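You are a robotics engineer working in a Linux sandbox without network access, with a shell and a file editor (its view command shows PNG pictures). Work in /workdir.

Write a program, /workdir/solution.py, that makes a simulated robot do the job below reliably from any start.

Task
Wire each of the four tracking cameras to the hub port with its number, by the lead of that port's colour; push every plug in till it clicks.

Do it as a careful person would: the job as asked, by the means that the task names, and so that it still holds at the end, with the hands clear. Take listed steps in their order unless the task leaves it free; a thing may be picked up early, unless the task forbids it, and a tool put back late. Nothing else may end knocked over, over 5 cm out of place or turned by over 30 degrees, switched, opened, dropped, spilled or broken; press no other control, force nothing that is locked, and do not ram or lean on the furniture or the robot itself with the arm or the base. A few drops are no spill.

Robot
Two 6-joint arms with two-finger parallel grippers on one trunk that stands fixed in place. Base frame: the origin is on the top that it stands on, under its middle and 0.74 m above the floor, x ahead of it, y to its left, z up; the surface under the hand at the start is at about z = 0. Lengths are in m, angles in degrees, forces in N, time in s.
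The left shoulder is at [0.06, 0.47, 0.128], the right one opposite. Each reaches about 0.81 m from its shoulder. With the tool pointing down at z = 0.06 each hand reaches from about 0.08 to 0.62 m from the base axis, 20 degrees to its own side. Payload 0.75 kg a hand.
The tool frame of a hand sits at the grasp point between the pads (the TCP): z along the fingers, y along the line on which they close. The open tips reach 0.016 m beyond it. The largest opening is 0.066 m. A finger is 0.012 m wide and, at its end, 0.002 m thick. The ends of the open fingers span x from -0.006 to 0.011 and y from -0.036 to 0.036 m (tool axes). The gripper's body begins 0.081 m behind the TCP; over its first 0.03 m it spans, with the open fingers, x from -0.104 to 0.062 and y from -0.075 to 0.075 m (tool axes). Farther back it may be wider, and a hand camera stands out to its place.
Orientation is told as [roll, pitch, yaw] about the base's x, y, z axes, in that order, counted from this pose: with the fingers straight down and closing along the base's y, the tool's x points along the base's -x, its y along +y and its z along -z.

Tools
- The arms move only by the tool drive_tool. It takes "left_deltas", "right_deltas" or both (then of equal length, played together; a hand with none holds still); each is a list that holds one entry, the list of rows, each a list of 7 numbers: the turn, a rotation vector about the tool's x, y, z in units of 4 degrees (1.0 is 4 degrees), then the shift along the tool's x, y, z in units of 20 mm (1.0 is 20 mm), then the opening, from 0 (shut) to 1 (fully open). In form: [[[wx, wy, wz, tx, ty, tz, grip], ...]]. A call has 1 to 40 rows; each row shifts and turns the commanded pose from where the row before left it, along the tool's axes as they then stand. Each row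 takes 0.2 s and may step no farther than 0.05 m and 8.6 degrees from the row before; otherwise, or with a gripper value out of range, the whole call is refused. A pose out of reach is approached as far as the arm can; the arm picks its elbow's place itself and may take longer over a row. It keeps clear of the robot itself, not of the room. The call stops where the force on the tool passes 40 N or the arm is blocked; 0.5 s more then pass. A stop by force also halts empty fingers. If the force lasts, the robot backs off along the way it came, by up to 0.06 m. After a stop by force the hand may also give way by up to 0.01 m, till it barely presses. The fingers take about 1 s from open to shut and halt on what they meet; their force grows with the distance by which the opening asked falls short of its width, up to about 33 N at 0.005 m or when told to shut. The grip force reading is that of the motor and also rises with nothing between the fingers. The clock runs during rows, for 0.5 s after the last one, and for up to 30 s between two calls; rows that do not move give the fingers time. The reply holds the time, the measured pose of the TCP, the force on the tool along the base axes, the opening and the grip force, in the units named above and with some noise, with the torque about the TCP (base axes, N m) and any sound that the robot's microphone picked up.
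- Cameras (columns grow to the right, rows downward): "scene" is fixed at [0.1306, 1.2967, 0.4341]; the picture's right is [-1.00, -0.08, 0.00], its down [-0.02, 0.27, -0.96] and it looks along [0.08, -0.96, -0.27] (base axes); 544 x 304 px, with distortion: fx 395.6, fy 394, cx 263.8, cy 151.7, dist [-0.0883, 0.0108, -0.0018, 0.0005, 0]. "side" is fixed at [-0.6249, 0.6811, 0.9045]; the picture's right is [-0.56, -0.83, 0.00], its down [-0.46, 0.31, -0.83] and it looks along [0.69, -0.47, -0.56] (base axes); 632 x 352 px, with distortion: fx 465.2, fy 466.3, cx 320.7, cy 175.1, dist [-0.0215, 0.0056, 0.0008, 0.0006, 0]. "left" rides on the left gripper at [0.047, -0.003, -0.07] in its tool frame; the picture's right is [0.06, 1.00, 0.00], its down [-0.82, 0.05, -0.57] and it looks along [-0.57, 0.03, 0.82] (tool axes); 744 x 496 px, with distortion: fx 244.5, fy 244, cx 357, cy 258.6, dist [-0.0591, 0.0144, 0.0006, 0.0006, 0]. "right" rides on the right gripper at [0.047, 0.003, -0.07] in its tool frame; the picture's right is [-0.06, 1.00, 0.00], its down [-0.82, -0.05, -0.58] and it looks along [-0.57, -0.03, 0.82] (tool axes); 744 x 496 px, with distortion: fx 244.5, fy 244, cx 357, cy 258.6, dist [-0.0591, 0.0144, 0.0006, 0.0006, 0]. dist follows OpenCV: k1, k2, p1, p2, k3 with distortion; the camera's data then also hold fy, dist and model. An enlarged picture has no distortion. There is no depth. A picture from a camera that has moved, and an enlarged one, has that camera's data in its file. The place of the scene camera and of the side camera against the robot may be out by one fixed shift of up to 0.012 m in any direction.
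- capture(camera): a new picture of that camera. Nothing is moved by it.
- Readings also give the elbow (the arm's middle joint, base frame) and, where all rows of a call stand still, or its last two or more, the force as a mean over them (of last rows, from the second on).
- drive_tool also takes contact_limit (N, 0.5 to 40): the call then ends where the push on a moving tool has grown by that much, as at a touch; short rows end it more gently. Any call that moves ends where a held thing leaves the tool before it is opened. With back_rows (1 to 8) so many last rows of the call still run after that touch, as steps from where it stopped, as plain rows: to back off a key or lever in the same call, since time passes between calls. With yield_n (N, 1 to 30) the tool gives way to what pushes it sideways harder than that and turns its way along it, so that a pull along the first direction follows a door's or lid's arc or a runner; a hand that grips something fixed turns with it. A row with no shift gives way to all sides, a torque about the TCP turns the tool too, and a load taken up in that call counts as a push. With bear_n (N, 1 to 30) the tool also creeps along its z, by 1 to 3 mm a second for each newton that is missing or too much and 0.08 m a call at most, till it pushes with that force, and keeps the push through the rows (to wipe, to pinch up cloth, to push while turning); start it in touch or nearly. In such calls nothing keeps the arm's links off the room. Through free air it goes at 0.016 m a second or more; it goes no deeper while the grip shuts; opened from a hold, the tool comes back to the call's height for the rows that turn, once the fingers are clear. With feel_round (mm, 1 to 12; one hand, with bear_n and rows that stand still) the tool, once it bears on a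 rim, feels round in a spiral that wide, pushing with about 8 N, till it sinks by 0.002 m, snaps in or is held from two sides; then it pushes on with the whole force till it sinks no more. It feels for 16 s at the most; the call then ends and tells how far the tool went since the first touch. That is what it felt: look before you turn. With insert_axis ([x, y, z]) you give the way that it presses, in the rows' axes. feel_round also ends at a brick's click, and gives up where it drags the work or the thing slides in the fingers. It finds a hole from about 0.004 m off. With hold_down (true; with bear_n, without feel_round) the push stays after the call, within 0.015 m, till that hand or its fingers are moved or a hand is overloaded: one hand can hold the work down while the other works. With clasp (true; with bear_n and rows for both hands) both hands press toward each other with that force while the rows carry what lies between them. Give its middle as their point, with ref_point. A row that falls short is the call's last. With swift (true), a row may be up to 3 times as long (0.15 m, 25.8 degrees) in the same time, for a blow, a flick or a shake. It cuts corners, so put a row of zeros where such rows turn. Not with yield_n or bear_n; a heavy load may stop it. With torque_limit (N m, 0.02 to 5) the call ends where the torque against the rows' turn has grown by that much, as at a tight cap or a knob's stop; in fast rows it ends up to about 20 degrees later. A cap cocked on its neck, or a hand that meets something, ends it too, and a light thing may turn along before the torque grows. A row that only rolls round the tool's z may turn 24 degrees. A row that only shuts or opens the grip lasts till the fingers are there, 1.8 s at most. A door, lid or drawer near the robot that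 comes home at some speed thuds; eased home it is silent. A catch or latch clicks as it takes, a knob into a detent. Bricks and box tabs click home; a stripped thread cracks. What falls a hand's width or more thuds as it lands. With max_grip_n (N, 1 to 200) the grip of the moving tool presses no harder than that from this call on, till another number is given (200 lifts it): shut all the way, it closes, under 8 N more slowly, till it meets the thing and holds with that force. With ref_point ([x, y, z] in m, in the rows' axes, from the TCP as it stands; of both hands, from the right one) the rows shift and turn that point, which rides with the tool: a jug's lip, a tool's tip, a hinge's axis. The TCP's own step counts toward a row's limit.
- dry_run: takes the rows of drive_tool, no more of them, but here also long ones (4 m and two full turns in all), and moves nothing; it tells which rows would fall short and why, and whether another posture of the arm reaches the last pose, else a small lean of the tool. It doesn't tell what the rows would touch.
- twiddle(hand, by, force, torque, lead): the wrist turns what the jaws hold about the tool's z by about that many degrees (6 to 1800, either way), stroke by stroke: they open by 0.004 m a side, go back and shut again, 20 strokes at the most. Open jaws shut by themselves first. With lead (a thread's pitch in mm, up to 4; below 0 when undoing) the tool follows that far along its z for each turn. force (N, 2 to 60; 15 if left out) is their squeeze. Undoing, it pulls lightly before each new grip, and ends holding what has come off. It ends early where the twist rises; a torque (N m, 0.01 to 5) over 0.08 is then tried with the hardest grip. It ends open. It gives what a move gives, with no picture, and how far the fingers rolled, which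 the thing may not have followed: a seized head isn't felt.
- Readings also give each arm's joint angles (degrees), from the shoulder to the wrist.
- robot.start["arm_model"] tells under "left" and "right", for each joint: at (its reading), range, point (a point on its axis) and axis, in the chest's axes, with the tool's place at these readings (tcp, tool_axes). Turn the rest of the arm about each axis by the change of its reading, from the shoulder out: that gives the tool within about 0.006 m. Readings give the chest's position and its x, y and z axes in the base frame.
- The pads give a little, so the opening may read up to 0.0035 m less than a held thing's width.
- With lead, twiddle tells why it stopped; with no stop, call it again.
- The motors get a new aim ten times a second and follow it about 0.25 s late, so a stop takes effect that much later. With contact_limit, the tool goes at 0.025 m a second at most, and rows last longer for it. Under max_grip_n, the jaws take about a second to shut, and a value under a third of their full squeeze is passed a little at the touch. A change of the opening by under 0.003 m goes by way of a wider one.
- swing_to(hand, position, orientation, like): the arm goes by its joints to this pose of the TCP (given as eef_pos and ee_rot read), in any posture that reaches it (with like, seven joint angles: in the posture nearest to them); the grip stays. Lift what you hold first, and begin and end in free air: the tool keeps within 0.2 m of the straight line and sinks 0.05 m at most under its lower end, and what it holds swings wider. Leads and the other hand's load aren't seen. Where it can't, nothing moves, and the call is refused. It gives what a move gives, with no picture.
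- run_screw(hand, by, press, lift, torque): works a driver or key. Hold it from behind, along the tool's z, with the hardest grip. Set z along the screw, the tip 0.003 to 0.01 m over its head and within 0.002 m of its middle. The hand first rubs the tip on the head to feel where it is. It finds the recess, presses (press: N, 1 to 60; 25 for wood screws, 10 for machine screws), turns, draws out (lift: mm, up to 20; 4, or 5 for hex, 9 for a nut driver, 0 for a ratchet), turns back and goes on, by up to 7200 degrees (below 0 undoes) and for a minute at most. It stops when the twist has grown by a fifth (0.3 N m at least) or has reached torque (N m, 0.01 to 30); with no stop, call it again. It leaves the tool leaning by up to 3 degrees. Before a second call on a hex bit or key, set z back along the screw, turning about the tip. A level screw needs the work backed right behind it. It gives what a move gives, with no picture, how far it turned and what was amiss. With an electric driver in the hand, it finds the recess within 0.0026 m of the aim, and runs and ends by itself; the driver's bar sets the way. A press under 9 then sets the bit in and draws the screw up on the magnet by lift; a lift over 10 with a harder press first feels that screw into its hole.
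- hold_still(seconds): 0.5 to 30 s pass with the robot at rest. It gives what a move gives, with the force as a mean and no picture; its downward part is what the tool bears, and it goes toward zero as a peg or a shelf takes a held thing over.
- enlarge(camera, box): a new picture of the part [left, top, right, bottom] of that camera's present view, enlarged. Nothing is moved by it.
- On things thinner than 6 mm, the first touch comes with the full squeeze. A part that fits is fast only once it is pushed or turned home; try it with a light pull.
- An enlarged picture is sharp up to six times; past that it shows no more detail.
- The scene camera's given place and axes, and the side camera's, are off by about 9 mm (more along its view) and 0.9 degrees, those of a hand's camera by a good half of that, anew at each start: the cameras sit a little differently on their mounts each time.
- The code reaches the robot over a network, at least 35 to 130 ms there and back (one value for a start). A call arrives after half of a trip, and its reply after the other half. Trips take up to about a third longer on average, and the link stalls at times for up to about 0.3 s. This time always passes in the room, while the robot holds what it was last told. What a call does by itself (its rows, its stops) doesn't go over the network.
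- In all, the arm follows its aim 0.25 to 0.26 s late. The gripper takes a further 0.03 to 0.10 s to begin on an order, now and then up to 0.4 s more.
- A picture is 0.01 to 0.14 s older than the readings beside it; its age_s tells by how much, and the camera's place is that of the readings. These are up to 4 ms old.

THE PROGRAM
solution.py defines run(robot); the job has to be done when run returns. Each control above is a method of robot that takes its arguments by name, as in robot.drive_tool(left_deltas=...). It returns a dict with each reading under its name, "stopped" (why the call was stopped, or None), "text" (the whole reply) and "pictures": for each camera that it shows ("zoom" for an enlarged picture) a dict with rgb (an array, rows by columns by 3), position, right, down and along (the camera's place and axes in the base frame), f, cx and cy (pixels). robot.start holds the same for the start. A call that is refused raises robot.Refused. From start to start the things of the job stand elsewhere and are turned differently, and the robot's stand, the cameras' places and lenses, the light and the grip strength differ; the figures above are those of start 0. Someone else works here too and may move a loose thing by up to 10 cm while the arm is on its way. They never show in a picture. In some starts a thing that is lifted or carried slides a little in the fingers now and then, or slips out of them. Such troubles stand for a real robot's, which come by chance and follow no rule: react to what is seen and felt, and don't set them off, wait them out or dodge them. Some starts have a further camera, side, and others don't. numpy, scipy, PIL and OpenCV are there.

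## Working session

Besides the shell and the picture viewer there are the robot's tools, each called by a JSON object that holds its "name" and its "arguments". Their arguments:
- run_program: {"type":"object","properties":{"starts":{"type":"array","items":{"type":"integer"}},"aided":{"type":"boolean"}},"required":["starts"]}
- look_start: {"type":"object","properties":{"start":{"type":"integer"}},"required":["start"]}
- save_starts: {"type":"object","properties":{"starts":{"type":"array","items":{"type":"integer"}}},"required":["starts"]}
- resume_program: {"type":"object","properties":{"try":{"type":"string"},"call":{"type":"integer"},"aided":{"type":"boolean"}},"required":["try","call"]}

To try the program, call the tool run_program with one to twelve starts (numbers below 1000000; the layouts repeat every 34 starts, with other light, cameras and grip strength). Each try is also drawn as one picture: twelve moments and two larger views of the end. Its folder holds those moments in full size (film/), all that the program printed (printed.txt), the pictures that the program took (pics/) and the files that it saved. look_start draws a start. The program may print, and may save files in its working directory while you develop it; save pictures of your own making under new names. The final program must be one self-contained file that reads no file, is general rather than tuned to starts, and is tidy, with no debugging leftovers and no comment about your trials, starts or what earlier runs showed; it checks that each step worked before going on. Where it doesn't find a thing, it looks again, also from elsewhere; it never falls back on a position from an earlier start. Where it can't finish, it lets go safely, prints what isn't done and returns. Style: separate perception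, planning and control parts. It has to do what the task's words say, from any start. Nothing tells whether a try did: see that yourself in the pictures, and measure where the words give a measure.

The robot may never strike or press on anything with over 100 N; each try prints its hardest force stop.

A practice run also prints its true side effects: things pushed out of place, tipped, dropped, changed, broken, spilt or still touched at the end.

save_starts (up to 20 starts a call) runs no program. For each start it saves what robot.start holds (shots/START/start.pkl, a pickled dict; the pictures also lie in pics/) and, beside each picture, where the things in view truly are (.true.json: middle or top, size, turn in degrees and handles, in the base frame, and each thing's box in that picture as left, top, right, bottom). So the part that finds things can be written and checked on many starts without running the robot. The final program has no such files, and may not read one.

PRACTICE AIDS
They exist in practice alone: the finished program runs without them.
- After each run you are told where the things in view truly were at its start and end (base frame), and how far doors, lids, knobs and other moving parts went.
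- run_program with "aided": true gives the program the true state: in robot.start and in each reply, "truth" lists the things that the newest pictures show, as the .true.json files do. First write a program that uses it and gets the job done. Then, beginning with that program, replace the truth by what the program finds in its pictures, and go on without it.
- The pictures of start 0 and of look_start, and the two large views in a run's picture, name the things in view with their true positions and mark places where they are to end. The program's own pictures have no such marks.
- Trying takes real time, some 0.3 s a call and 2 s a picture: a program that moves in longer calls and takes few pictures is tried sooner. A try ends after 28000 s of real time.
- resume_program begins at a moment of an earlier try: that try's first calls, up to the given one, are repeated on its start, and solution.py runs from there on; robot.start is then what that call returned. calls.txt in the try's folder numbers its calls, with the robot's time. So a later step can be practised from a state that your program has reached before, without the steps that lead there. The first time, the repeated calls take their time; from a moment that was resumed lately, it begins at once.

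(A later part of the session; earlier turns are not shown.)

```bash
cd /workdir; cat src/d_plug.py src/e_finger.py src/k_hand.py
```

```text
# ------------------------------------------------------------------------ plugs

def box_outline(eye, centre, size, rounding, spacing=0.0012):
    """Points on the outline of a rounded box seen from `eye`, with tangents and normals."""
    half = np.asarray(size) / 2 - rounding
    rows = [np.zeros((0, 9))]
    for a in range(3):
        b, c = (a + 1) % 3, (a + 2) % 3
        tangent = np.eye(3)[a]
        for sb, sc in itertools.product((-1, 1), repeat=2):
            corner = np.array(centre, float)
            corner[[b, c]] += sb * half[b], sc * half[c]
            normal = unit(np.cross(tangent, corner - eye))
            normal *= np.sign(normal[b] * sb + normal[c] * sc)
            if normal[b] * sb >= 0 and normal[c] * sc >= 0:
                run = np.linspace(-1, 1, int(2 * half[a] / spacing)) * (half[a] - 0.0007)
                points = corner + rounding * normal + run[:, None] * tangent
                rows.append(np.c_[points, np.tile(np.r_[tangent, normal], (len(run), 1))])
    return np.vstack(rows)


def behind_box(eye, points, half):
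    """Whether the line of sight to each point passes through a box about the origin."""
    ray = points - eye
    ray = np.where(np.abs(ray) < 1e-9, 1e-9, ray)
    crossings = np.stack([(-half - eye) / ray, (half - eye) / ray])
    enter, leave = crossings.min(axis=0).max(axis=1), crossings.max(axis=0).min(axis=1)
    return (enter < leave) & (enter < 1)


def plug_edges(eye):
    """Outline points of a plug's body and metal tip as seen from `eye`, and which are metal."""
    body = box_outline(eye, (0, 0, 0), BODY, BODY_ROUNDING)
    length = TIP[0] - TIP_CHAMFER
    tip = box_outline(eye, (BODY[0] / 2 + length / 2, 0, 0), (length, *TIP[1:]), 0.0, 0.0008)
    tip = tip[~behind_box(eye, tip[:, :3], BODY / 2 + 0.0003)]
    rows = np.vstack([body, tip])
    return rows[:, :3], rows[:, 3:6], rows[:, 6:], np.arange(len(rows)) >= len(body)


def fit_plug(view, colour, guess, sigma, reach=0.003, prior=None):
    """Refine a plug's pose. Returns it with the shares of body and tip outline that were seen."""
    member = view.member(colour)
    scale = view.pixels_per_metre(guess[:3, 3])
    prior = guess if prior is None else prior
    current, seen = guess, (0.0, 0.0)
    for stage, span in enumerate((reach, reach, reach / 2, 0.001, 0.0006, 0.0005)):
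        span = max(span * scale, 1.5)
        points, tangents, outwards, metal = plug_edges(apply(inverse(current), view.eye))
        turn = current[:3, :3].T
        pixels, normals = outward_normals(view, apply(current, points), tangents @ turn,
                                          outwards @ turn)
        spread = max(0.0004 * scale, 0.7)
        lines, offsets = profiles(view.rgb, pixels, normals, span, spread)
        change = np.linalg.norm(slope(lines), axis=2)
        own, _ = profiles(member, pixels, normals, span, spread)
        inner, outer = np.roll(own, 6, axis=1), np.roll(own, -6, axis=1)
        fitting = np.where(metal[:, None], (1 - inner) * (stage > 1), np.maximum(inner - outer, 0))
        found, strength = peaks(change, offsets, span, np.minimum(change, 0.3) * fitting)
        usable = view.inside(pixels, 4) & (strength > 0.015)
        if usable.sum() < 10:
            return current, (0.0, 0.0)
        weights = usable * np.clip(strength / 0.1, 0, 1)
        current, error = solve_pose(view, current, points, pixels + found[:, None] * normals,
                                    normals, weights, prior, sigma, max(0.6, span / 5))
        good = usable & (np.abs(error) < max(0.7, 0.00022 * scale))
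        seen = (good[~metal].mean(), good[metal].mean() if metal.any() else 0.0)
    return current, seen


def plug_probes():
    """Points of a plug's plan: on its body, on its boot, beside its body, on its metal tip."""
    x, y = BODY[:2] / 2
    body = [(a, b) for a in np.linspace(-x + 0.002, x - 0.002, 6) for b in (-0.006, 0, 0.006)]
    boot = [(-x - a, 0) for a in (0.002, 0.005, 0.008, 0.011, 0.014, 0.017)]
    beside = [(a, s * (y + 0.003)) for a in np.linspace(-x, x, 6) for s in (-1, 1)]
    beside += [(-x - a, s * 0.0085) for a in (0.004, 0.009) for s in (-1, 1)]
    tip = [(x + a, b) for a in (0.005, 0.009) for b in (-0.003, 0, 0.003)]
    return [np.array(points) for points in (body, boot, beside, tip)]


class TableMap:
    """A picture laid out flat at the heights of a lying plug's foot, axis and top."""

    STEP = 0.001

    def __init__(self, view, table, half_size):
        """`table` is a pose on the table top in the middle of the square to be mapped."""
        self.view, self.table, self.half = view, table, np.array(half_size, float)
        x, y = np.meshgrid(*(np.arange(-h, h, self.STEP) for h in self.half))
        self.pixels = [view.project(apply(table, np.stack([x, y, np.full_like(x, z)], axis=-1)))
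                       for z in (0.002, 0.008, 0.0135)]
        self.layers = {colour: [sample(view.member(colour), pixels) for pixels in self.pixels]
                       for colour in COLOURS}

    def cells(self, places):
        return (places + self.half) / self.STEP

    def candidates(self, colour):
        """Places where the colour lies thicker than a cable."""
        mask = (np.minimum(self.layers[colour][1], self.layers[colour][2]) > 0.5).astype(np.uint8)
        depth = cv2.GaussianBlur(cv2.distanceTransform(mask, cv2.DIST_L2, 5), (0, 0), 1.0)
        tops = np.argwhere((depth > 4.0) & (depth < 14) & (depth >= cv2.dilate(depth, np.ones((17, 17)))))
        tops = sorted(tops, key=lambda top: abs(depth[tuple(top)] - 8))[:14]
        return [top[::-1] * self.STEP - self.half for top in tops]

    def match(self, colour, place):
        """The best lie of a plug of this colour near a place: its score and its pose."""
        foot, axis, top = self.layers[colour]
        others = np.max([self.layers[c][2] for c in COLOURS if c != colour], axis=0)
        maps = (np.maximum(np.minimum(foot, top), 0.6 * others), np.maximum(axis, 0.5 * others),
                np.minimum(foot, top), np.minimum(axis, top))
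        best = np.array([*place, 0.0])
        for span, step, turns in ((0.012, 0.002, np.arange(0, 360, 10)),
                                  (0.002, 0.0007, np.arange(-9, 10, 1.5))):
            grid = np.arange(-span, span + 1e-6, step)
            tries = best + np.array(list(itertools.product(grid, grid, turns)))
            cos, sin = np.cos(np.radians(tries[:, 2:])), np.sin(np.radians(tries[:, 2:]))
            score = np.zeros(len(tries))
            for image, probe, weight in zip(maps, plug_probes(), (0.75, 0.25, -0.6, -0.4)):
                places = np.stack([tries[:, :1] + cos * probe[:, 0] - sin * probe[:, 1],
                                   tries[:, 1:2] + sin * probe[:, 0] + cos * probe[:, 1]], axis=-1)
                score += weight * sample(image, self.cells(places)).mean(axis=1)
            best = tries[score >= score.max() - 0.01].mean(axis=0) if span < 0.01 else tries[
                np.argmax(score)]
        return score.max(), self.table @ pose((*best[:2], BODY[2] / 2), rot("z", best[2]))

    def plugs(self, colour, least=0.7):
        """The plugs of a colour on the map as (score, pose), best first."""
        finds = sorted((self.match(colour, place) for place in self.candidates(colour)),
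                       key=lambda find: -find[0])
        kept = []
        for score, plug in finds:
            if score > least and all(np.linalg.norm((plug - k)[:3, 3]) > 0.015 for _, k in kept):
                kept.append((score, plug))
        return kept

    def lead(self, *colours):
        """Base frame places, two millimetres apart, where leads of these colours lie."""
        mask = np.max([self.layers[colour][0] for colour in colours], axis=0) > 0.5
        places = np.argwhere(mask[::2, ::2])[:, ::-1] * 2 * self.STEP - self.half
        return apply(self.table, np.c_[places, np.full(len(places), CABLE / 2)])

    def clutter(self, colour):
        return self.lead(*(c for c in COLOURS if c != colour))

    def pieces(self, colour):
        """Poses of straight bits of a lead's cable with no other lead close by."""
        own, others = self.lead(colour), self.clutter(colour)
        pieces = []
        for place in own[np.unique(np.round(own[:, :2] / 0.008), axis=0, return_index=True)[1]]:
            near = own[np.linalg.norm(own - place, axis=1) < 0.013]
            if len(near) > 12 and not np.any(np.linalg.norm(others - place, axis=1) < 0.012):
                spread, axes = np.linalg.eigh(np.cov(near[:, :2].T))
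                if spread[0] < 0.003 ** 2 and spread[1] > 0.0055 ** 2:
                    yaw = np.degrees(np.arctan2(axes[1, 1], axes[0, 1]))
                    pieces.append(pose(near.mean(axis=0), rot("z", yaw)))
        return pieces


def follow(pieces, plug):
    """Those pieces of cable that follow on from a plug, in their order."""
    tail = plug @ pose((-0.045, 0, 0))
    chain, ahead = [plug], [piece for piece in pieces if distance(piece, tail) < 0.11]
    while ahead and len(chain) < 40:
        tail = min(ahead, key=lambda piece: distance(piece, tail))
        way = tail[:3, 0] * np.sign(tail[:3, 0] @ (tail - chain[-1])[:3, 3])
        chain.append(tail)
        ahead = [piece for piece in pieces if 0.005 < distance(piece, tail) < 0.07
                 and unit((piece - tail)[:3, 3]) @ way > 0.8 and abs(piece[:3, 0] @ way) > 0.6]
    return chain[1:]


def on_side(plug):
    """Whether a plug lies on its narrow side."""
    return abs(plug[2, 1]) > abs(plug[2, 2])


def fit_rolled(view, colour, start):
    """Fit a plug from one first guess; returns its merit, its pose and the share of body seen."""
    plug, _ = fit_plug(view, colour, start, [0.012] * 3 + [6] * 3)
    plug, seen = fit_plug(view, colour, plug, [0.012] * 3 + [6] * 3, 0.0015, start)
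    return 0.7 * seen[0] + 0.3 * seen[1], plug, seen[0]


def measure_lying(view, colour, guess, was_on_side):
    """The pose of a lying plug, however it is rolled, and the share of its outline that was seen."""
    fits = []
    for slide in (0, -0.005, 0.005):
        if all(seen < 0.75 for _, _, seen in fits):
            fits += [fit_rolled(view, colour, guess @ pose((slide, 0, 0), rot("x", roll)))
                     for roll in np.arange(-67.5, 91, 22.5)]
    clear = [fit for fit in fits if fit[2] > 0.65 or on_side(fit[1]) == was_on_side]
    _, plug, seen = max(clear or fits, key=lambda fit: fit[0] + 0.06 * (on_side(fit[1]) == was_on_side)
                        + 0.03 * (fit[1][2, 2] > 0.98))
    return plug @ pose(turn=rot("x", 180 * (plug[2, 2] < 0))), seen


def measure_hanging(view, colour, guess):
    """The pose of a plug that hangs in the air near `guess`, or None."""
    table = TableMap(view, guess @ pose((0, 0, -BODY[2] / 2)), (0.055, 0.055))
    fits = [fit_rolled(view, colour, shifted(find, depth * unit(find[:3, 3] - view.eye))
                       @ pose(turn=rot("YX", (pitch, roll))))
            for _, find in table.plugs(colour, 0.4)[:2] for depth in (-0.012, 0, 0.012)
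            for pitch in (-15, 0, 15) for roll in (-44, -22, 0, 22, 44)]
    _, plug, seen = max(fits, key=lambda fit: fit[0], default=(0, None, 0))
    return plug if seen > 0.55 and turn_between(plug, guess) < 50 else None


def measure_held(view, colour, guess):
    """The pose of a plug between the fingers, wherever it has slid to from `guess`; or None."""
    points, _, outwards, metal = plug_edges(apply(inverse(guess), view.eye))

    def coloured(poses, probes):
        probes = np.einsum("nij,kj->nki", poses[:, :3, :3], probes[~metal]) + poses[:, None, :3, 3]
        return sample(view.member(colour), view.project(probes)).mean(axis=1)

    def contrast(poses):
        """Colour within the outline and none outside; a socket's frame has none in its middle."""
        return (coloured(poses, points - 0.001 * outwards) - coloured(poses, points + 0.001 * outwards)
                + 2 * np.minimum(coloured(poses, 0.45 * points) - 0.45, 0))

    tries = np.array([guess @ pose((x, 0, z), turn)
                      for turn in rot("y", np.arange(-24.0, 25.0, 6.0)[:, None])
                      for x in np.arange(-0.014, 0.0141, 0.002)
                      for z in np.arange(-0.012, 0.0091, 0.0015)])
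    plugs, seen = zip(*(fit_plug(view, colour, start, [0.005, 0.002, 0.005, 2, 6, 2], 0.002)
                        for start in (guess, *tries[np.argsort(-contrast(tries))[:5]])))
    seen, standing_out = np.array(seen) @ (1, 0.3), contrast(np.array(plugs))
    best = np.argmax(seen + standing_out + 0.15 * (np.arange(len(plugs)) == 0))
    return plugs[best] if seen[best] > 0.45 and standing_out[best] > 0.2 else None


def colour_share(view, colours, points):
    """The share of the points at which a picture shows one of the colours."""
    pixels = view.project(points)[None]
    return float(np.mean(np.max([sample(view.member(c), pixels) for c in colours], axis=0) > 0.5))


def leads_across(view, colour, plug, ahead):
    """The colours of the other leads that lie across a plug, up to `ahead` of its middle."""
    top = [apply(plug, (x, 0, 0)) + (0, 0, 0.007 if x < BODY[0] / 2 else 0.004)
           + y * unit(np.cross((0, 0, 1), plug[:3, 0]))
           for x in np.arange(-0.011, ahead, 0.002) for y in (-0.004, 0, 0.004)]
    return [c for c in COLOURS if c != colour and colour_share(view, [c], np.array(top)) > 0.07]


def lead_beside(view, colour, plug):
    """Whether another lead lies where the fingers go."""
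    beside = [(x, side * y, -0.005) for x in np.arange(-0.012, 0.0121, 0.002)
              for y in np.arange(0.012, 0.02, 0.002) for side in (-1, 1)]
    places = apply(pose(plug[:3, 3], rot("z", heading(plug))), beside)
    return colour_share(view, [c for c in COLOURS if c != colour], places) > 0.03


# ------------------------------------------------------------------------ fingertips

# Three edges of the +y finger as its camera sees them, in tool axes with the jaws shut:
# start, end and the direction away from the finger.
FINGER_EDGES = np.array([
    [(0.0069, 0.0, 0.0171), (-0.0013, 0.0, 0.0166), (0, -1, 0)],
    [(-0.0027, 0.0001, 0.0150), (-0.0096, 0.0019, -0.0035), (0, -1, 0)],
    [(0.0077, 0.0025, 0.0159), (0.0086, 0.0168, 0.0005), (1, 0, 0)]])


def finger_edges(opening, count=10):
    rows = []
    for side, (start, end, away) in itertools.product((-1, 1), FINGER_EDGES):
        points = np.linspace(start, end, count) + (0, opening / 2, 0)
        rows.append(np.c_[points, np.tile(np.r_[unit(end - start), away], (count, 1))]
                    * np.tile((1, side, 1), 3))
    rows = np.vstack(rows)
    return rows[:, :3], rows[:, 3:6], rows[:, 6:]


def fit_fingers(view, tool, opening):
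    """Where a picture shows the tool, which the readings put at `tool`; also the share seen."""
    points, tangents, outwards = finger_edges(opening)
    light = np.log(view.rgb.mean(axis=2) + 0.05)
    turn = tool[:3, :3].T
    _, normals = outward_normals(view, apply(tool, points), tangents @ turn, outwards @ turn)
    scale = view.pixels_per_metre(tool[:3, 3])
    shifts = np.array(list(itertools.product(np.arange(-0.012, 0.0121, 0.001), repeat=3)))
    pixels = view.project(apply(tool, points) + shifts[:, None])
    rise = sample(light, pixels + 0.0009 * scale * normals) - sample(
        light, pixels - 0.0009 * scale * normals)
    current = guess = shifted(tool, shifts[np.argmax(np.clip(rise, -0.5, 0.5).sum(axis=1))])
    for span in (0.0015 * scale, 0.0008 * scale):
        pixels, normals = outward_normals(view, apply(current, points), tangents @ turn,
                                          outwards @ turn)
        lines, offsets = profiles(view.rgb.mean(axis=2), pixels, normals, span, 1.0)
        found, strength = peaks(slope(lines), offsets, span)
        current, error = solve_pose(view, current, points, pixels + found[:, None] * normals,
                                    normals, np.clip(strength / 0.08, 0, 1), guess,
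                                    [0.003] * 3 + [0.3] * 3, 0.7)
    return current, np.mean((np.abs(error) < 0.0004 * scale) & (strength > 0.02))


def hidden_by_hand(view, tool, plug):
    """A test of which points a held plug and the fingers beside it cover."""
    to_plug = inverse(plug)
    eye = apply(to_plug, view.eye)
    tip = np.array([NOSE - TIP[0] / 2, 0, 0])
    edge = FINGER_EDGES[1, :2] + (0, BODY[1] / 2 - 0.0008, 0)
    fingers = np.array([side * np.cross(*(apply(tool, edge * (1, side, 1)) - view.eye))
                        for side in (-1, 1)])
    fingers *= np.sign(fingers[0] @ (view.eye - tool[:3, 3]))

    def hidden(points):
        local = apply(to_plug, points)
        return (behind_box(eye, local, BODY / 2 + 0.0006)
                | behind_box(eye - tip, local - tip, TIP / 2 + 0.0003)
                | np.any((points - view.eye) @ fingers.T > 0, axis=1))

    return hidden


# ======================================================================== control

FULL_OPENING = 0.066
SAG = np.array([0.0, 0.0, 0.007])
TRAVEL_HEIGHT, CARRY_HEIGHT = 0.15, 0.08


class Hand:
    """One arm with its gripper and camera.

    The joints are soft, so every move is commanded as a step from the measured pose.
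    """

    def __init__(self, robot, name):
        self.robot, self.name = robot, name
        self.side = 1.0 if name == "left" else -1.0
        self.arm = ArmModel(robot.start, name)
        self.gains = white_balance(robot.start["pictures"][name])
        self.grip = 1.0
        self.clicks = self.pops = 0
        self.read(robot.start)
        self.aimed_turn = self.tool[:3, :3]
        # The camera in the tool frame: as the readings have it, and as it really sits.
        self.told_mount = inverse(self.tool) @ View(robot.start["pictures"][name], self.gains).pose
        self.mount = self.told_mount

    def read(self, reply):
        self.reply = reply
        self.tool = pose(reply[self.name + "_eef_pos"],
                         rot("xyz", reply[self.name + "_ee_rot"]) @ TOOL_DOWN)
        self.opening = reply[self.name + "_opening"]
        self.listen(reply)

    def listen(self, reply):
        """Count the sounds of a plug's catch taking and letting go."""
        self.clicks += len(re.findall("snap|click", str(reply.get("heard"))))
        self.pops += len(re.findall("pop", str(reply.get("heard"))))

    def holds(self):
        return self.grip == 0 and self.opening > 0.008

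    def look(self, around=None, width=None):
        """A new picture: the whole view, or `width` pixels round a point, enlarged."""
        if around is None:
            reply = self.robot.capture(camera=self.name)
        else:
            whole = View(self.robot.start["pictures"][self.name], self.gains)
            whole.place(self.tool @ self.mount)
            size = np.array([whole.width, whole.height])
            box = size * width / whole.width
            corner = np.clip(whole.project(around) - box / 2, 0, size - box)
            reply = self.robot.enlarge(camera=self.name,
                                       box=[int(v) for v in (*corner, *(corner + box))])
        self.listen(reply)
        view = View(reply["pictures"][self.name if around is None else "zoom"], self.gains)
        self.tool = view.pose @ inverse(self.told_mount)
        view.place(self.tool @ self.mount)
        return view

    def calibrate(self, view):
        """Find how the camera sits from where it sees the fingertips; True if it saw them well."""
        seen_at, share = fit_fingers(view, self.tool, self.opening)
        if share < 0.7:
            return False
        self.mount = inverse(seen_at) @ view.pose
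        view.place(self.tool @ self.mount)
        return True

    def swing(self, tool):
        """Go by the joints to a pose in free air, into the elbow-up posture."""
        angles = Rotation.from_matrix(tool[:3, :3] @ TOOL_DOWN).as_euler("xyz", degrees=True)
        self.read(self.robot.swing_to(hand=self.name, position=(tool[:3, 3] + SAG).tolist(),
                                      orientation=angles.tolist(),
                                      like=self.arm.posture(tool).tolist()))
        self.aimed_turn = tool[:3, :3]

    def drive(self, rows, **options):
        """Play rows; True unless they were stopped."""
        rows = [[float(v) for v in (*row, self.grip)] for row in rows]
        for first in range(0, len(rows), 40):
            self.read(self.robot.drive_tool(**{self.name + "_deltas": [rows[first:first + 40]]},
                                            **options))
            if self.reply["stopped"]:
                self.aimed_turn = self.tool[:3, :3]
                return False
        return True

    def rows(self, tools):
        """The rows that lead from pose to pose, and the commanded turn after them."""
        rows, last, turn = [], self.tool, self.aimed_turn
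        for new in tools:
            spin = new[:3, :3] @ last[:3, :3].T
            rows.append(np.r_[turn.T @ turn_vector(spin) / 4, turn.T @ (new - last)[:3, 3] / 0.02])
            turn, last = spin @ turn, new
        return rows, turn

    def move(self, *tools, step=0.04, rest=1, **options):
        """Go through poses; True if the tool has come near the last one."""
        way = [new for last, goal in zip((self.tool, *tools), tools)
               for new in self.arm.between(last, goal, step, 7.0)]
        rows, self.aimed_turn = self.rows(way)
        done = self.drive(rows + [np.zeros(6)] * rest, **options)
        if turn_between(self.tool, pose(turn=self.aimed_turn)) > 10:
            self.aimed_turn = self.tool[:3, :3]
        return done and distance(self.tool, tools[-1]) < 0.025

    def sweep(self, goal):
        """Go through free air to a pose that is turned far from the present one."""
        return self.move(*self.arm.arc(np.array(self.reply[self.name + "_joint angles"]), goal))

    def could_go(self, tools):
        """Whether the robot would let the hand travel to the first pose and on through the rest."""
        way = self.arm.route(self.tool, tools[0], TRAVEL_HEIGHT)
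        way = way[:-2:3] + way[-2:] + tools[1:]
        rows = [[float(v) for v in (*row, self.grip)] for row in self.rows(way)[0]]
        reply = self.robot.dry_run(**{self.name + "_deltas": [rows]})
        self.listen(reply)
        short = re.search(r"fall short: rows? ([0-9, ]+)", reply["text"])
        return not short or max(map(int, re.findall(r"[0-9]+", short[1]))) <= len(way) - len(tools)

    def travel(self, goal):
        """Take the empty hand over everything to a pose."""
        goal = self.arm.drawn_in(goal)
        if distance(self.tool, goal) < 0.04 and turn_between(self.tool, goal) < 15:
            return self.move(goal)
        return self.move(*self.arm.route(self.tool, goal, TRAVEL_HEIGHT))

    def carry(self, goal, rail):
        """Take a plug to a pose, low down and well in front of the rail."""
        return self.move(*self.arm.route(self.tool, goal, CARRY_HEIGHT, rail.keep_off)) and self.holds()

    def bear(self, way, force, rows, **options):
        """Creep along a direction for so many rows' time, until pushing with a force."""
        return self.drive([np.zeros(6)] * rows, bear_n=force,
                          insert_axis=(self.aimed_turn.T @ way).tolist(), **options)

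    def lower(self, tool):
        """Go slowly down to a pose, or until the hand touches something."""
        self.move(tool, step=0.004, rest=0, contact_limit=12)

    def set_opening(self, opening):
        self.grip = float(np.clip(opening / FULL_OPENING, 0, 1))
        self.drive([np.zeros(6)])

    def back_away(self, length=0.05):
        """Draw the fingers back and up."""
        return self.move(shifted(self.tool, length * unit(UP - self.tool[:3, 2])), step=0.02, rest=0)

    def park(self):
        goal = pose((0.25, 0.42 * self.side, 0.22), tool_turn(0, 10))
        if self.tool[2, 2] > -0.65 and self.tool[2, 3] > 0.08:
            self.sweep(goal)
        if distance(self.tool, goal) > 0.05 and not self.travel(goal):
            self.move(shifted(self.tool, max(0.2 - self.tool[2, 3], 0) * UP))
            self.swing(goal)
```

```bash
cd /workdir; cat src/f_reach.py src/g_room.py src/h_plan.py
```

```text
# ======================================================================== planning

TOOL_DOWN = np.diag([-1.0, 1.0, -1.0])
UP = np.array([0.0, 0.0, 1.0])


def tool_turn(yaw, pitch, roll=0.0):
    """A tool that faces `yaw`, its fingers leaning forward by `pitch` and left by `roll`."""
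    return Rotation.from_euler("ZXY", (yaw, roll, -pitch), degrees=True).as_matrix() @ TOOL_DOWN


def tool_angles(tool):
    yaw, roll, pitch = Rotation.from_matrix(tool[:3, :3] @ TOOL_DOWN).as_euler("ZXY", degrees=True)
    return np.array([yaw, -pitch, roll])


class ArmModel:
    """Which poses an arm reaches with its elbow up and room to spare in every joint."""

    JOINTS = [0, 1, 3, 4, 5, 6]
    SPARE_REACH, SPARE_ANGLE, LEAST_WRIST_BEND = 0.022, 6.0, 18.0

    def __init__(self, start, name):
        self.name = name
        model = start["arm_model"][name]
        chest = pose(start["chest position"], np.array(start["chest axes"]).T)
        self.at, self.limits = np.array(model["at"]), np.array(model["range"])
        self.points = apply(chest, model["point"])
        self.axes = unit(np.array(model["axis"]) @ chest[:3, :3].T)
        self.tool = chest @ pose(model["tcp"], np.array(model["tool_axes"]).T)
        self.shoulder, elbow, wrist = self.points[[1, 3, 5]]
        self.wrist = apply(inverse(self.tool), wrist)
        self.reach = (np.linalg.norm(elbow - self.shoulder) + np.linalg.norm(wrist - elbow)
                      - self.SPARE_REACH)

    def forward(self, joints):
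        """The tool's pose at these joint angles, and its Jacobian."""
        chain, axes, points = np.eye(4), [], []
        for j in self.JOINTS:
            axes.append(chain[:3, :3] @ self.axes[j])
            points.append(apply(chain, self.points[j]))
            turn = cv2.Rodrigues(self.axes[j] * np.radians(joints[j] - self.at[j]))[0]
            chain = chain @ pose(self.points[j] - turn @ self.points[j], turn)
        tool = chain @ self.tool
        return tool, np.vstack([np.cross(axes, tool[:3, 3] - points).T, np.transpose(axes)])

    def bearing(self, tool):
        way = apply(tool, self.wrist) - self.shoulder
        return float(np.degrees(np.arctan2(way[1], way[0])))

    def angles(self, tool):
        """Yaw, pitch and roll of a tool, the yaw counted so that the last joint does not wrap."""
        angles, bearing = tool_angles(tool), self.bearing(tool)
        angles[0] = bearing + wrap(angles[0] - bearing)
        return angles

    def spare_reach(self, tool):
        return self.reach - np.linalg.norm(apply(tool, self.wrist) - self.shoulder)

    def posture(self, tool):
        """Joint angles that give this tool pose, or None."""
        if self.spare_reach(tool) < 0:
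            return None
        sense, bearing = self.axes[0, 2], self.bearing(tool)
        joints = np.array([sense * bearing, 0, 0, 100, 0, 70,
                           sense * wrap(bearing - tool_angles(tool)[0])], float)
        for _ in range(25):
            reached, jacobian = self.forward(joints)
            error = np.r_[(tool - reached)[:3, 3],
                          np.radians(turn_vector(tool[:3, :3] @ reached[:3, :3].T))]
            if np.linalg.norm(error) < 1e-3:
                room = np.minimum(joints - self.limits[:, 0], self.limits[:, 1] - joints)
                fits = room[self.JOINTS].min() > self.SPARE_ANGLE and joints[3] > 30
                return joints if fits and joints[5] > self.LEAST_WRIST_BEND else None
            step = np.linalg.solve(jacobian.T @ jacobian + 1e-5 * np.eye(6), jacobian.T @ error)
            joints[self.JOINTS] += np.degrees(step * min(1.0, 0.5 / np.abs(step).max()))
        return None

    def reaches(self, *tools, spare=0.0):
        return (all(self.spare_reach(tool) >= spare for tool in tools)
                and all(self.posture(tool) is not None for tool in tools))

    def drawn_in(self, tool):
        """A pose moved level toward the shoulder, if need be, until it is within reach."""
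        way = unit((self.shoulder - apply(tool, self.wrist)) * (1, 1, 0))
        for _ in range(40):
            if self.spare_reach(tool) < 0:
                tool = shifted(tool, 0.005 * way)
        return tool

    def between(self, start, end, step, turn):
        """Poses evenly spaced along the straight way from `start`, ending at `end`."""
        angles = self.angles(start), self.angles(end)
        count = max(1, int(np.ceil(max(distance(start, end) / step,
                                       np.linalg.norm(angles[1] - angles[0]) / turn))))
        return [pose(place, tool_turn(*turns)) for place, turns in
                zip(np.linspace(start[:3, 3], end[:3, 3], count + 1), np.linspace(*angles, count + 1))][1:]

    def arc(self, joints, goal):
        """Poses on the way to `goal` when all joints turn evenly from these angles."""
        end = self.posture(goal)
        if end is None:
            return [goal]
        way = [self.forward(angles)[0]
               for angles in np.linspace(joints, end, int(np.abs(end - joints).max() / 6) + 2)]
        lowest = min(way[0][2, 3], goal[2, 3])
        return [shifted(tool, max(lowest - tool[2, 3], 0) * UP) for tool in way[1:-1]] + [goal]

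    def route(self, start, goal, height, keep_off=None):
        """Poses that rise to `height`, cross over round the arm's own foot and sink to `goal`.

        `keep_off` moves a pose of the crossing away from the rail.
        """
        ends = [shifted(tool, max(height - tool[2, 3], 0) * UP) for tool in (start, goal)]
        radii = [min(0.23, np.linalg.norm((tool[:3, 3] - self.shoulder)[:2])) for tool in ends]
        if keep_off is not None:
            ends = [keep_off(tool) for tool in ends]
        crossing = ends[:1] + self.between(*ends, 0.036, 6.5)
        way = []
        for i, tool in enumerate(crossing):
            radius = min(0.23, radii[0] + 0.025 * i, radii[1] + 0.025 * (len(crossing) - 1 - i))
            out = (tool[:3, 3] - self.shoulder) * (1, 1, 0)
            way.append(self.drawn_in(shifted(tool, max(radius - np.linalg.norm(out), 0) * unit(out))))
        return way + [goal]


# ------------------------------------------------------------------------ the things on the table

class Socket:
    """A socket: where it roughly is, and where each hand has seen it from close by."""

    def __init__(self, colour, rough):
        self.colour, self.rough = colour, rough
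        self.close = {}
        self.filled = self.disturbed = False
        self.pushed_by = self.pushed_at = None
        self.tries = self.fumbles = self.pulls = 0

    def level(self, name):
        """Its pose for a hand, upright and square to the rail."""
        return pose(self.close.get(name, self.rough)[:3, 3], self.rough[:3, :3])


class Plug:
    """A loose plug as last seen; a hidden one is known only by its lead running out of sight."""

    def __init__(self, colour, place, score, hidden=False):
        self.colour, self.pose, self.score, self.hidden = colour, place, score, hidden
        self.covers, self.crowded = [], False


class Rail:
    """The row of cameras and the hub, put together from pictures of their sockets."""

    def __init__(self, pictures):
        """`pictures` holds, for each picture, its camera's place and its (colour, pose) finds."""
        groups = [np.array([socket[:3, 3] for _, socket in finds]) for _, finds in pictures]
        spread = np.vstack([group - group.mean(axis=0) for group in groups])
        slope = spread[:, 0] @ spread[:, 1] / (spread[:, 1] @ spread[:, 1] + 1e-3)
        turn = rot("z", -np.degrees(np.arctan(slope)))
        self.frame = pose(np.vstack(groups).mean(axis=0), turn)
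        self.sockets = []
        for _, colour, place in sorted((np.linalg.norm(socket[:3, 3] - eye), colour, tuple(socket[:3, 3]))
                                       for eye, finds in pictures for colour, socket in finds):
            known = self.of(colour)
            if len(known) < 2 and all(abs(s.rough[1, 3] - place[1]) > 0.07 for s in known):
                self.sockets.append(Socket(colour, pose(place, turn)))

    def of(self, colour):
        return sorted((s for s in self.sockets if s.colour == colour), key=lambda s: s.rough[1, 3])

    def gap(self, points):
        """How far points lie in front of the sockets."""
        return -apply(inverse(self.frame), points)[..., 0]

    def face_x(self, y):
        origin, normal = self.frame[:3, 3], self.frame[:3, 0]
        return origin[0] - (y - origin[1]) * normal[1] / normal[0]

    def disturb(self, place, radius):
        """Note that the plugs that are in round a pose may have been pushed or tugged at."""
        for socket in self.sockets:
            socket.disturbed |= socket.filled and distance(socket.rough, place) < radius

    def keep_off(self, tool):
        return shifted(tool, -max(CARRY_GAP - self.gap(tool[:3, 3]), 0) * self.frame[:3, 0])


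def gripper_points(opening):
    """Points on the outside of the gripper, in the tool frame."""
    half = opening / 2
    sections = np.array([(-0.003, 0.008, half + 0.003, 0.0165), (-0.015, 0.015, half + 0.018, -0.015),
                         (-0.028, 0.025, half + 0.034, -0.045)])
    sections = np.vstack([np.linspace(a, b, 4) for a, b in zip(sections, sections[1:])]
                         + [[(-0.022, 0.022, 0.075, z) for z in (-0.078, -0.1)],
                            [(-0.104, -0.06, 0.024, z) for z in (-0.081, -0.125)],
                            [(0.04, 0.062, 0.02, -0.06), (-0.04, 0.04, 0.04, -0.16)]])
    return np.array([(x, y, z) for front, back, side, z in sections
                     for x in np.linspace(front, back, 3) for y in np.linspace(-side, side, 5)])


class Room:
    """What a gripper has to keep clear of: the rail, plugs already in, and the robot's own body."""

    ELBOW_ROOM = 0.235      # from a foot's axis; farther out the body is in no grasp's way

    def __init__(self, rail, arms):
        self.rail = rail
        self.feet = np.array([arm.shoulder[:2] for arm in arms])
        self.posts = [(np.zeros(2), 0.04, 0.6)]
        for foot in self.feet:
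            self.posts += [(foot, 0.105, 0.011), (foot, 0.085, 0.15)]

    def foot_distance(self, places):
        return np.linalg.norm(np.asarray(places)[..., None, :2] - self.feet, axis=-1).min(axis=-1)

    def body_distance(self, places):
        """How far places are from the axis of a foot, or from the slimmer trunk between them."""
        trunk = np.linalg.norm(np.asarray(places)[..., :2], axis=-1) + 0.045
        return np.minimum(self.foot_distance(places), trunk)

    def openness(self, places):
        """How far places lie within the part of the table where plugs are easy to take."""
        return np.minimum(self.body_distance(places) - self.ELBOW_ROOM,
                          self.rail.gap(places) - CARRY_GAP + 0.01)

    def toward_body(self, place):
        axes = np.vstack([self.feet, (0, 0)]) - place[:2]
        return unit([*axes[np.argmin(np.linalg.norm(axes, axis=1))], 0])

    def clearance(self, name, tool, opening):
        points = apply(tool, gripper_points(opening))
        gaps = [np.maximum(np.linalg.norm(points[:, :2] - middle, axis=1) - radius, points[:, 2] - top)
                for middle, radius, top in self.posts]
        for socket in self.rail.sockets:
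            local = apply(inverse(socket.level(name)), points)
            boxes = [((0.05, 0, 0.015), (0.05, 0.075, 0.06))]
            if socket.filled:
                boxes.append(((-0.03, 0, 0), (0.03, 0.009, 0.008)))
            gaps += [np.max(np.abs(local - middle) - half, axis=1) for middle, half in boxes]
        return float(np.min(gaps))


# ------------------------------------------------------------------------ grasps

HOVER = 0.07            # height over a grasp from which the plug is first looked at
STAND_OFF = 0.055       # from a plug's nose to its socket, where lining up begins
CARRY_GAP = 0.11        # least distance from the rail at which a plug is carried or put down
LEAD_SPAN = 0.56        # how far apart a lead's plugs may be without a pull
RELEASE = BODY[1] + 0.013       # an opening that leaves room round a plug
ENTRY_PITCHES = (25, 31, 19, 37, 42)
STEEPEST_PITCH = 43     # beyond it the hand's camera comes too near the table


class Grasp:
    """A way to hold a lying plug: by its sides (yaw 0 or 180) or end to end (yaw 90 or -90).

    End to end, the fingertips rest on the metal tip and the boot and pinch the top of the body.
    That needs no room beside the plug, and a change of pitch to `release_pitch` rolls it over.
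    """

    def __init__(self, yaw, pitch, roll=0.0, release_pitch=None):
        self.yaw, self.pitch, self.roll = yaw, pitch, roll
        self.release_pitch = pitch if release_pitch is None else release_pitch
        self.endwise = abs(yaw) == 90
        self.width = BODY[0] if self.endwise else BODY[1]
        self.opening = self.width + (0.011 if self.endwise else 0.013)
        self.cost = abs(pitch - 25) / 25 + abs(roll) / 20 + 1.5 * self.endwise

    def tool(self, plug, lift=0.0, shallow=False):
        """The tool's pose at the grasp, or `lift` before it; it leans with a tilted plug."""
        yaw, pitch, roll = heading(plug) + self.yaw, self.pitch, self.roll
        if not self.endwise:
            tilts = np.degrees(np.arcsin(plug[2, :2])) * (1 if self.yaw == 0 else -1)
            raised, rolled = np.where(np.abs(tilts) > (8, 12), tilts, 0)
            pitch = np.clip(pitch + raised, min(pitch, 0), STEEPEST_PITCH)
            roll = np.clip(roll + rolled, -25, 25)
        turn = tool_turn(yaw, pitch, roll)
        tips = np.array([(x, side * (self.opening / 2 + 0.002), 0.0165)
                         for x in (-0.003, 0.008) for side in (-1, 1)])
        middle = (0.003, 0, 0.0165) if self.endwise else (-0.0005, 0, 0.0135)
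        depth = -0.004 if self.endwise else 0.002 if shallow and not roll else 0.006
        down = tool_turn(yaw, 0, roll)[:, 2]
        sink = (np.min((tips - middle) @ turn[2]) + depth) / -down[2]
        way_in = tool_turn(yaw, pitch / 3, roll)[:, 2]
        return pose(plug[:3, 3] - turn @ middle + sink * down - lift * way_in, turn)

    def released(self):
        return Grasp(self.yaw, self.release_pitch)


def resting_height(plug):
    """The height at which a plug is put down: flat on the table, wherever it was taken."""
    return min(plug[2, 3], BODY[2] / 2)


def seated(socket, gap=-TIP[0]):
    """The pose of a plug whose nose is `gap` short of a socket; all the way in by default."""
    return socket @ pose((-gap - NOSE, 0, 0))


def neck(plug):
    """The piece of cable just behind a lying plug's boot."""
    place = apply(plug, (-0.04, 0, 0))
    return pose((*place[:2], np.clip(place[2], CABLE / 2, plug[2, 3])), rot("z", heading(plug)))


class Handover:
    """A way to set upright a plug that its lead's twist keeps on its side.

    One arm lifts it by the neck and leans over; the other takes it by its sides in the air.
    """

    def __init__(self, giver, lift, taker, grasp, flip):
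        self.giver, self.lift, self.taker, self.grasp = giver, lift, taker, grasp
        self.flip = pose(turn=rot("x", flip))
        self.meeting = None

    def hold(self, plug):
        """The giver's tool in the frame of the plug, the side that the taker comes from being up."""
        return inverse(plug @ self.flip) @ self.lift.tool(neck(plug))

    def spread(self, plug):
        """The angle about the plug's axis from the taker's fingers to the giver's."""
        fingers = self.hold(plug)[:3, 2]
        return float(np.degrees(np.arctan2(fingers[1], -fingers[2])))

    def take(self, plug, lift=0.0):
        return plug @ self.grasp.tool(np.eye(4), lift)


class Planner:
    """Chooses hands, grasps and places to put plugs down."""

    def __init__(self, rail, arms, clear_of_body):
        """`clear_of_body(arm, tools)` asks the robot whether it can go through these poses."""
        self.rail, self.arms, self.room = rail, arms, Room(rail, arms)
        self.clear_of_body = clear_of_body
        self.entries = {}

    def entry_options(self, socket):
        """The arms and pitches that push a plug into a socket without stretching needlessly."""
        if socket not in self.entries:
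            options = []
            for arm, pitch in itertools.product(self.arms, ENTRY_PITCHES):
                tools = [Grasp(0, pitch).tool(seated(socket.rough, gap))
                         for gap in (-0.02, STAND_OFF + 0.01)]
                if arm.reaches(*tools):
                    options.append((arm.spare_reach(tools[0]), arm, pitch))
            enough = min(0.035, max((spare for spare, _, _ in options), default=0) - 0.008)
            self.entries[socket] = [(arm, pitch) for spare, arm, pitch in options if spare >= enough]
        return self.entries[socket]

    def clearance(self, arm, grasp, plug):
        return min(self.room.clearance(arm.name, grasp.tool(plug, lift), grasp.opening)
                   for lift in (0, 0.03))

    def feasible(self, arm, grasp, plug, spare=0.0, room=0.014):
        """Whether an arm can make a grasp, with so much reach and room to spare."""
        tool = grasp.tool(plug)
        return (arm.spare_reach(tool) >= spare and self.clearance(arm, grasp, plug) >= room
                and arm.reaches(tool, arm.drawn_in(grasp.tool(plug, HOVER))))

    def allowed(self, arm, grasp, plug, margin=0.008):
        """Whether the robot, which keeps clear of its own body, lets an arm make a grasp."""
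        if self.room.body_distance(plug[:3, 3]) > Room.ELBOW_ROOM:
            return True
        nearer = shifted(plug, margin * self.room.toward_body(plug[:3, 3]))
        return self.clear_of_body(arm, [grasp.tool(nearer, lift) for lift in (HOVER, 0.03, -0.005)])

    def direct(self, plug, socket, spare=0.0):
        """The arm and grasp that take a plug straight to its socket, or None."""
        if on_side(plug):
            return None
        options = [(arm, Grasp(0, pitch, roll)) for arm, pitch in self.entry_options(socket)
                   for roll in ((0,) if spare else (0, 9, -9, 17, -17))]
        for arm, grasp in sorted(options, key=lambda option: option[1].cost):
            tool = grasp.tool(plug)
            if (arm.spare_reach(tool) >= spare and abs(arm.angles(tool)[0]) < 150
                    and self.feasible(arm, grasp, plug, spare, 0.014 + spare / 2)
                    and self.allowed(arm, grasp, plug)):
                return arm, grasp
        return None

    def shift(self, plug, socket, other_end):
        """The arm, grasp and place that bring a plug to where it can be taken directly, or None."""
        if on_side(plug):
            grasps = [Grasp(yaw, pitch, release_pitch=release) for yaw in (90, -90)
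                      for pitch, release in ((-15, 42), (40, -17))]
        else:
            grasps = [Grasp(yaw, pitch, roll) for yaw in (0, 180) for pitch in (25, 10, 38, -10)
                      for roll in (0, 15, -15)]
            grasps += [Grasp(yaw, pitch) for yaw in (90, -90) for pitch in (28, 36, 15)]

        def cost(option):
            short = (0.004 if option[1].endwise else 0.016) - self.clearance(*option, plug)
            return option[1].cost + (4 + 300 * short if short > 0 else 0)

        options = [(arm, grasp) for arm in self.arms for grasp in grasps
                   if self.feasible(arm, grasp, plug, room=-0.015 if grasp.endwise else 0.004)]
        options = (option for option in sorted(options, key=cost) if self.allowed(*option, plug))
        for arm, grasp in itertools.islice(options, 6):
            spot = self.spot(arm, grasp, plug, socket, other_end)
            if spot is not None:
                return arm, grasp, spot
        return None

    def handover(self, plug, socket):
        """A hand-over that ends with the plug in a hand that reaches its socket, or None."""
        plans = []
        for taker, giver in itertools.permutations(self.arms):
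            pitches = [pitch for arm, pitch in self.entry_options(socket) if arm is taker]
            for pitch, roll, flip in itertools.product(pitches[:1], (0, 15, -15), (0, 180)):
                plan = Handover(giver, Grasp(0, 35, roll), taker, Grasp(0, pitch), flip)
                if (98 < abs(plan.spread(plug)) < 150 and self.feasible(giver, plan.lift, neck(plug))
                        and self.allowed(giver, plan.lift, neck(plug))):
                    plans.append(plan)
        options = []
        for plan in plans:
            spread = plan.spread(plug)
            for x, y, yaw, pitch, share in itertools.product(
                    (0.22, 0.28), (-0.08, 0, 0.08), range(-150, 181, 30), (0, 30), (0.4, 0.5, 0.6)):
                meeting = pose((x, y, 0.12), rot("ZYX", (yaw, pitch, -share * spread)))
                cost = (abs(wrap(yaw - heading(plug))) / 60 + abs(yaw) / 120 + pitch / 30
                        + 5 * abs(share - 0.5) + 5 * distance(meeting, plug) + plan.lift.cost
                        + abs(abs(spread) - 120) / 20)
                options.append((cost, plan, meeting))
        for _, plan, meeting in sorted(options, key=lambda option: option[0]):
            if self.can_meet([(plan.giver, meeting @ plan.hold(plug)), (plan.taker, plan.take(meeting)),
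                              (plan.taker, plan.take(meeting, 1.6 * HOVER))]):
                plan.meeting = meeting
                return plan
        return None

    def can_meet(self, poses):
        """Whether two arms reach their (arm, tool) poses with ease and without crossing."""
        wrists = {arm.name: apply(tool, arm.wrist) for arm, tool in poses}
        if (wrists["left"][1] < wrists["right"][1] - 0.02
                or self.room.body_distance(np.array([*wrists.values()])).min() < 0.16
                or any(arm.spare_reach(tool) < 0.02 for arm, tool in poses)):
            return False
        postures = (arm.posture(tool) for arm, tool in poses)
        return (all(joints is not None and joints[5] > 35 for joints in postures)
                and all(self.room.clearance(arm.name, tool, RELEASE) > 0.025 for arm, tool in poses))

    def pull(self, plug, pieces, clutter):
        """The arm, grasp, piece of cable and step that draw a plug into the open, or None."""
        steps = np.array([length * rot("z", yaw)[:, 0] for yaw in range(0, 360, 15)
                          for length in np.arange(0.07, 0.2, 0.02)])
        grasps = [Grasp(yaw, pitch, roll) for roll in (0, 15, -15) for pitch in (10, -10, 25)
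                  for yaw in (0, 180)]
        ends = plug[:3, 3] + steps
        gain = (np.minimum(self.room.openness(ends), 0.01) - 0.1 * np.linalg.norm(steps, axis=1)
                - 0.04 * crowding(ends, np.full(len(ends), heading(plug)), clutter))
        for piece in pieces:
            if not 0.04 < distance(piece, plug) < 0.25:
                continue
            merit = gain + np.minimum(self.room.openness(piece[:3, 3] + steps), 0)
            drawing = unit(steps) @ unit((piece - plug)[:3, 3]) > 0.4
            for grasp, arm in itertools.product(grasps, self.arms):
                if self.feasible(arm, grasp, piece, room=0.025) and self.allowed(arm, grasp, piece, 0.015):
                    for step in steps[drawing][np.argsort(-merit[drawing])]:
                        if self.feasible(arm, grasp, shifted(piece, step)):
                            return arm, grasp, piece, step
        return None

    def spot(self, arm, grasp, plug, socket, other_end, around=None, clutter=()):
        """The best place to put down a plug taken from `plug`; near `around`, if that is given."""
        if around is None:
            x, y, yaw = np.meshgrid(np.arange(0.12, 0.45, 0.02), np.arange(-0.5, 0.5, 0.02),
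                                    heading(plug) * np.array([1, 0.67, 0.33, 0]))
        else:
            steps = np.arange(-0.048, 0.0481, 0.008)
            x, y, yaw = np.meshgrid(around[0, 3] + steps, around[1, 3] + steps, heading(around))
        places, yaw = np.c_[x.ravel(), y.ravel(), np.full(x.size, resting_height(plug))], yaw.ravel()
        way = np.linalg.norm(places - (plug if around is None else around)[:3, 3], axis=1)
        cost = way + 0.0005 * np.abs(yaw - heading(plug)) + 0.2 * crowding(places, yaw, clutter)
        cost += 2 * on_side(plug) * np.abs(places[:, 1]) * (around is None)
        if other_end is not None:
            cost += 5 * np.maximum(np.linalg.norm(places - other_end, axis=1) - LEAD_SPAN + 0.04, 0)
        free = (self.room.openness(places) > 0) & ((way > 0.05) | (around is not None))
        taken_at, release = arm.angles(grasp.tool(plug))[0], grasp.released()
        for i in np.flatnonzero(free)[np.argsort(cost[free])]:
            spot = pose(places[i], rot("z", yaw[i]))
            tool = release.tool(spot)
            if (arm.spare_reach(tool) > 0.01 and abs(arm.angles(tool)[0] - taken_at) < 135
                    and self.direct(spot, socket, 0.035 if around is None else 0.02)
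                    and self.feasible(arm, release, spot)):
                return spot
        return None

    def next_task(self, plugs, most_tries):
        """The socket to fill next, its plug and where that lead's other end is; or None.

        What is begun is finished. Plugs near the rail go first, while no plug that is in hangs over
        them, and a plug waits for a lead across it that is yet to be moved. A lead is stiff, so of
        its two ends the one goes first whose move shoves the other one less.
        """
        tasks = []
        for colour in COLOURS:
            sockets = self.rail.of(colour)
            empty = [s for s in sockets if not s.filled]
            loose = sorted((p for p in plugs if p.colour == colour), key=lambda p: -p.score)
            loose = sorted(loose[:len(empty)], key=lambda p: p.pose[1, 3])
            if len(loose) == 1:
                empty = [min(empty, key=lambda s: distance(s.rough, loose[0].pose))]
            for socket, plug in zip(empty, loose):
                ends = [p.pose for p in loose if p is not plug] + [s.rough for s in sockets if s.filled]
                shove = (distance(ends[0], plug.pose) - distance(ends[0], socket.rough)
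                         if len(loose) == 2 else 0)
                place = plug.pose[:3, 3]
                waits = (plug.hidden
                         or any(not s.filled for c in plug.covers for s in self.rail.of(c))
                         or any(self.rail.gap(p.pose[:3, 3]) < min(0.09, self.rail.gap(place))
                                and abs((p.pose - socket.rough)[1, 3]) < 0.08 for p in plugs))
                cost = (min(self.rail.gap(place), self.room.body_distance(place) - 0.06, 0.15)
                        + 0.25 * max(shove, 0) + 0.3 * waits
                        - 0.15 * (socket.tries > 0) + 0.05 * max(socket.tries - 4, 0))
                if socket.tries < most_tries:
                    tasks.append((cost, socket, plug, ends[0][:3, 3] if ends else None))
        return min(tasks, key=lambda task: task[0])[1:] if tasks else None


def crowding(places, yaws, clutter):
    """How much other leads would be in the way of a plug at each place, from 0 to 1."""
    if not len(clutter):
        return np.zeros(len(places))
    off = (clutter[None, ::2] - places[:, None])[..., :2]
    cos, sin = np.cos(np.radians(yaws))[:, None], np.sin(np.radians(yaws))[:, None]
    along, across = cos * off[..., 0] + sin * off[..., 1], cos * off[..., 1] - sin * off[..., 0]
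    nearest = np.hypot(np.maximum(np.abs(along) - 0.02, 0), across).min(axis=1)
    return np.clip((0.03 - nearest) / 0.02, 0, 1)
```

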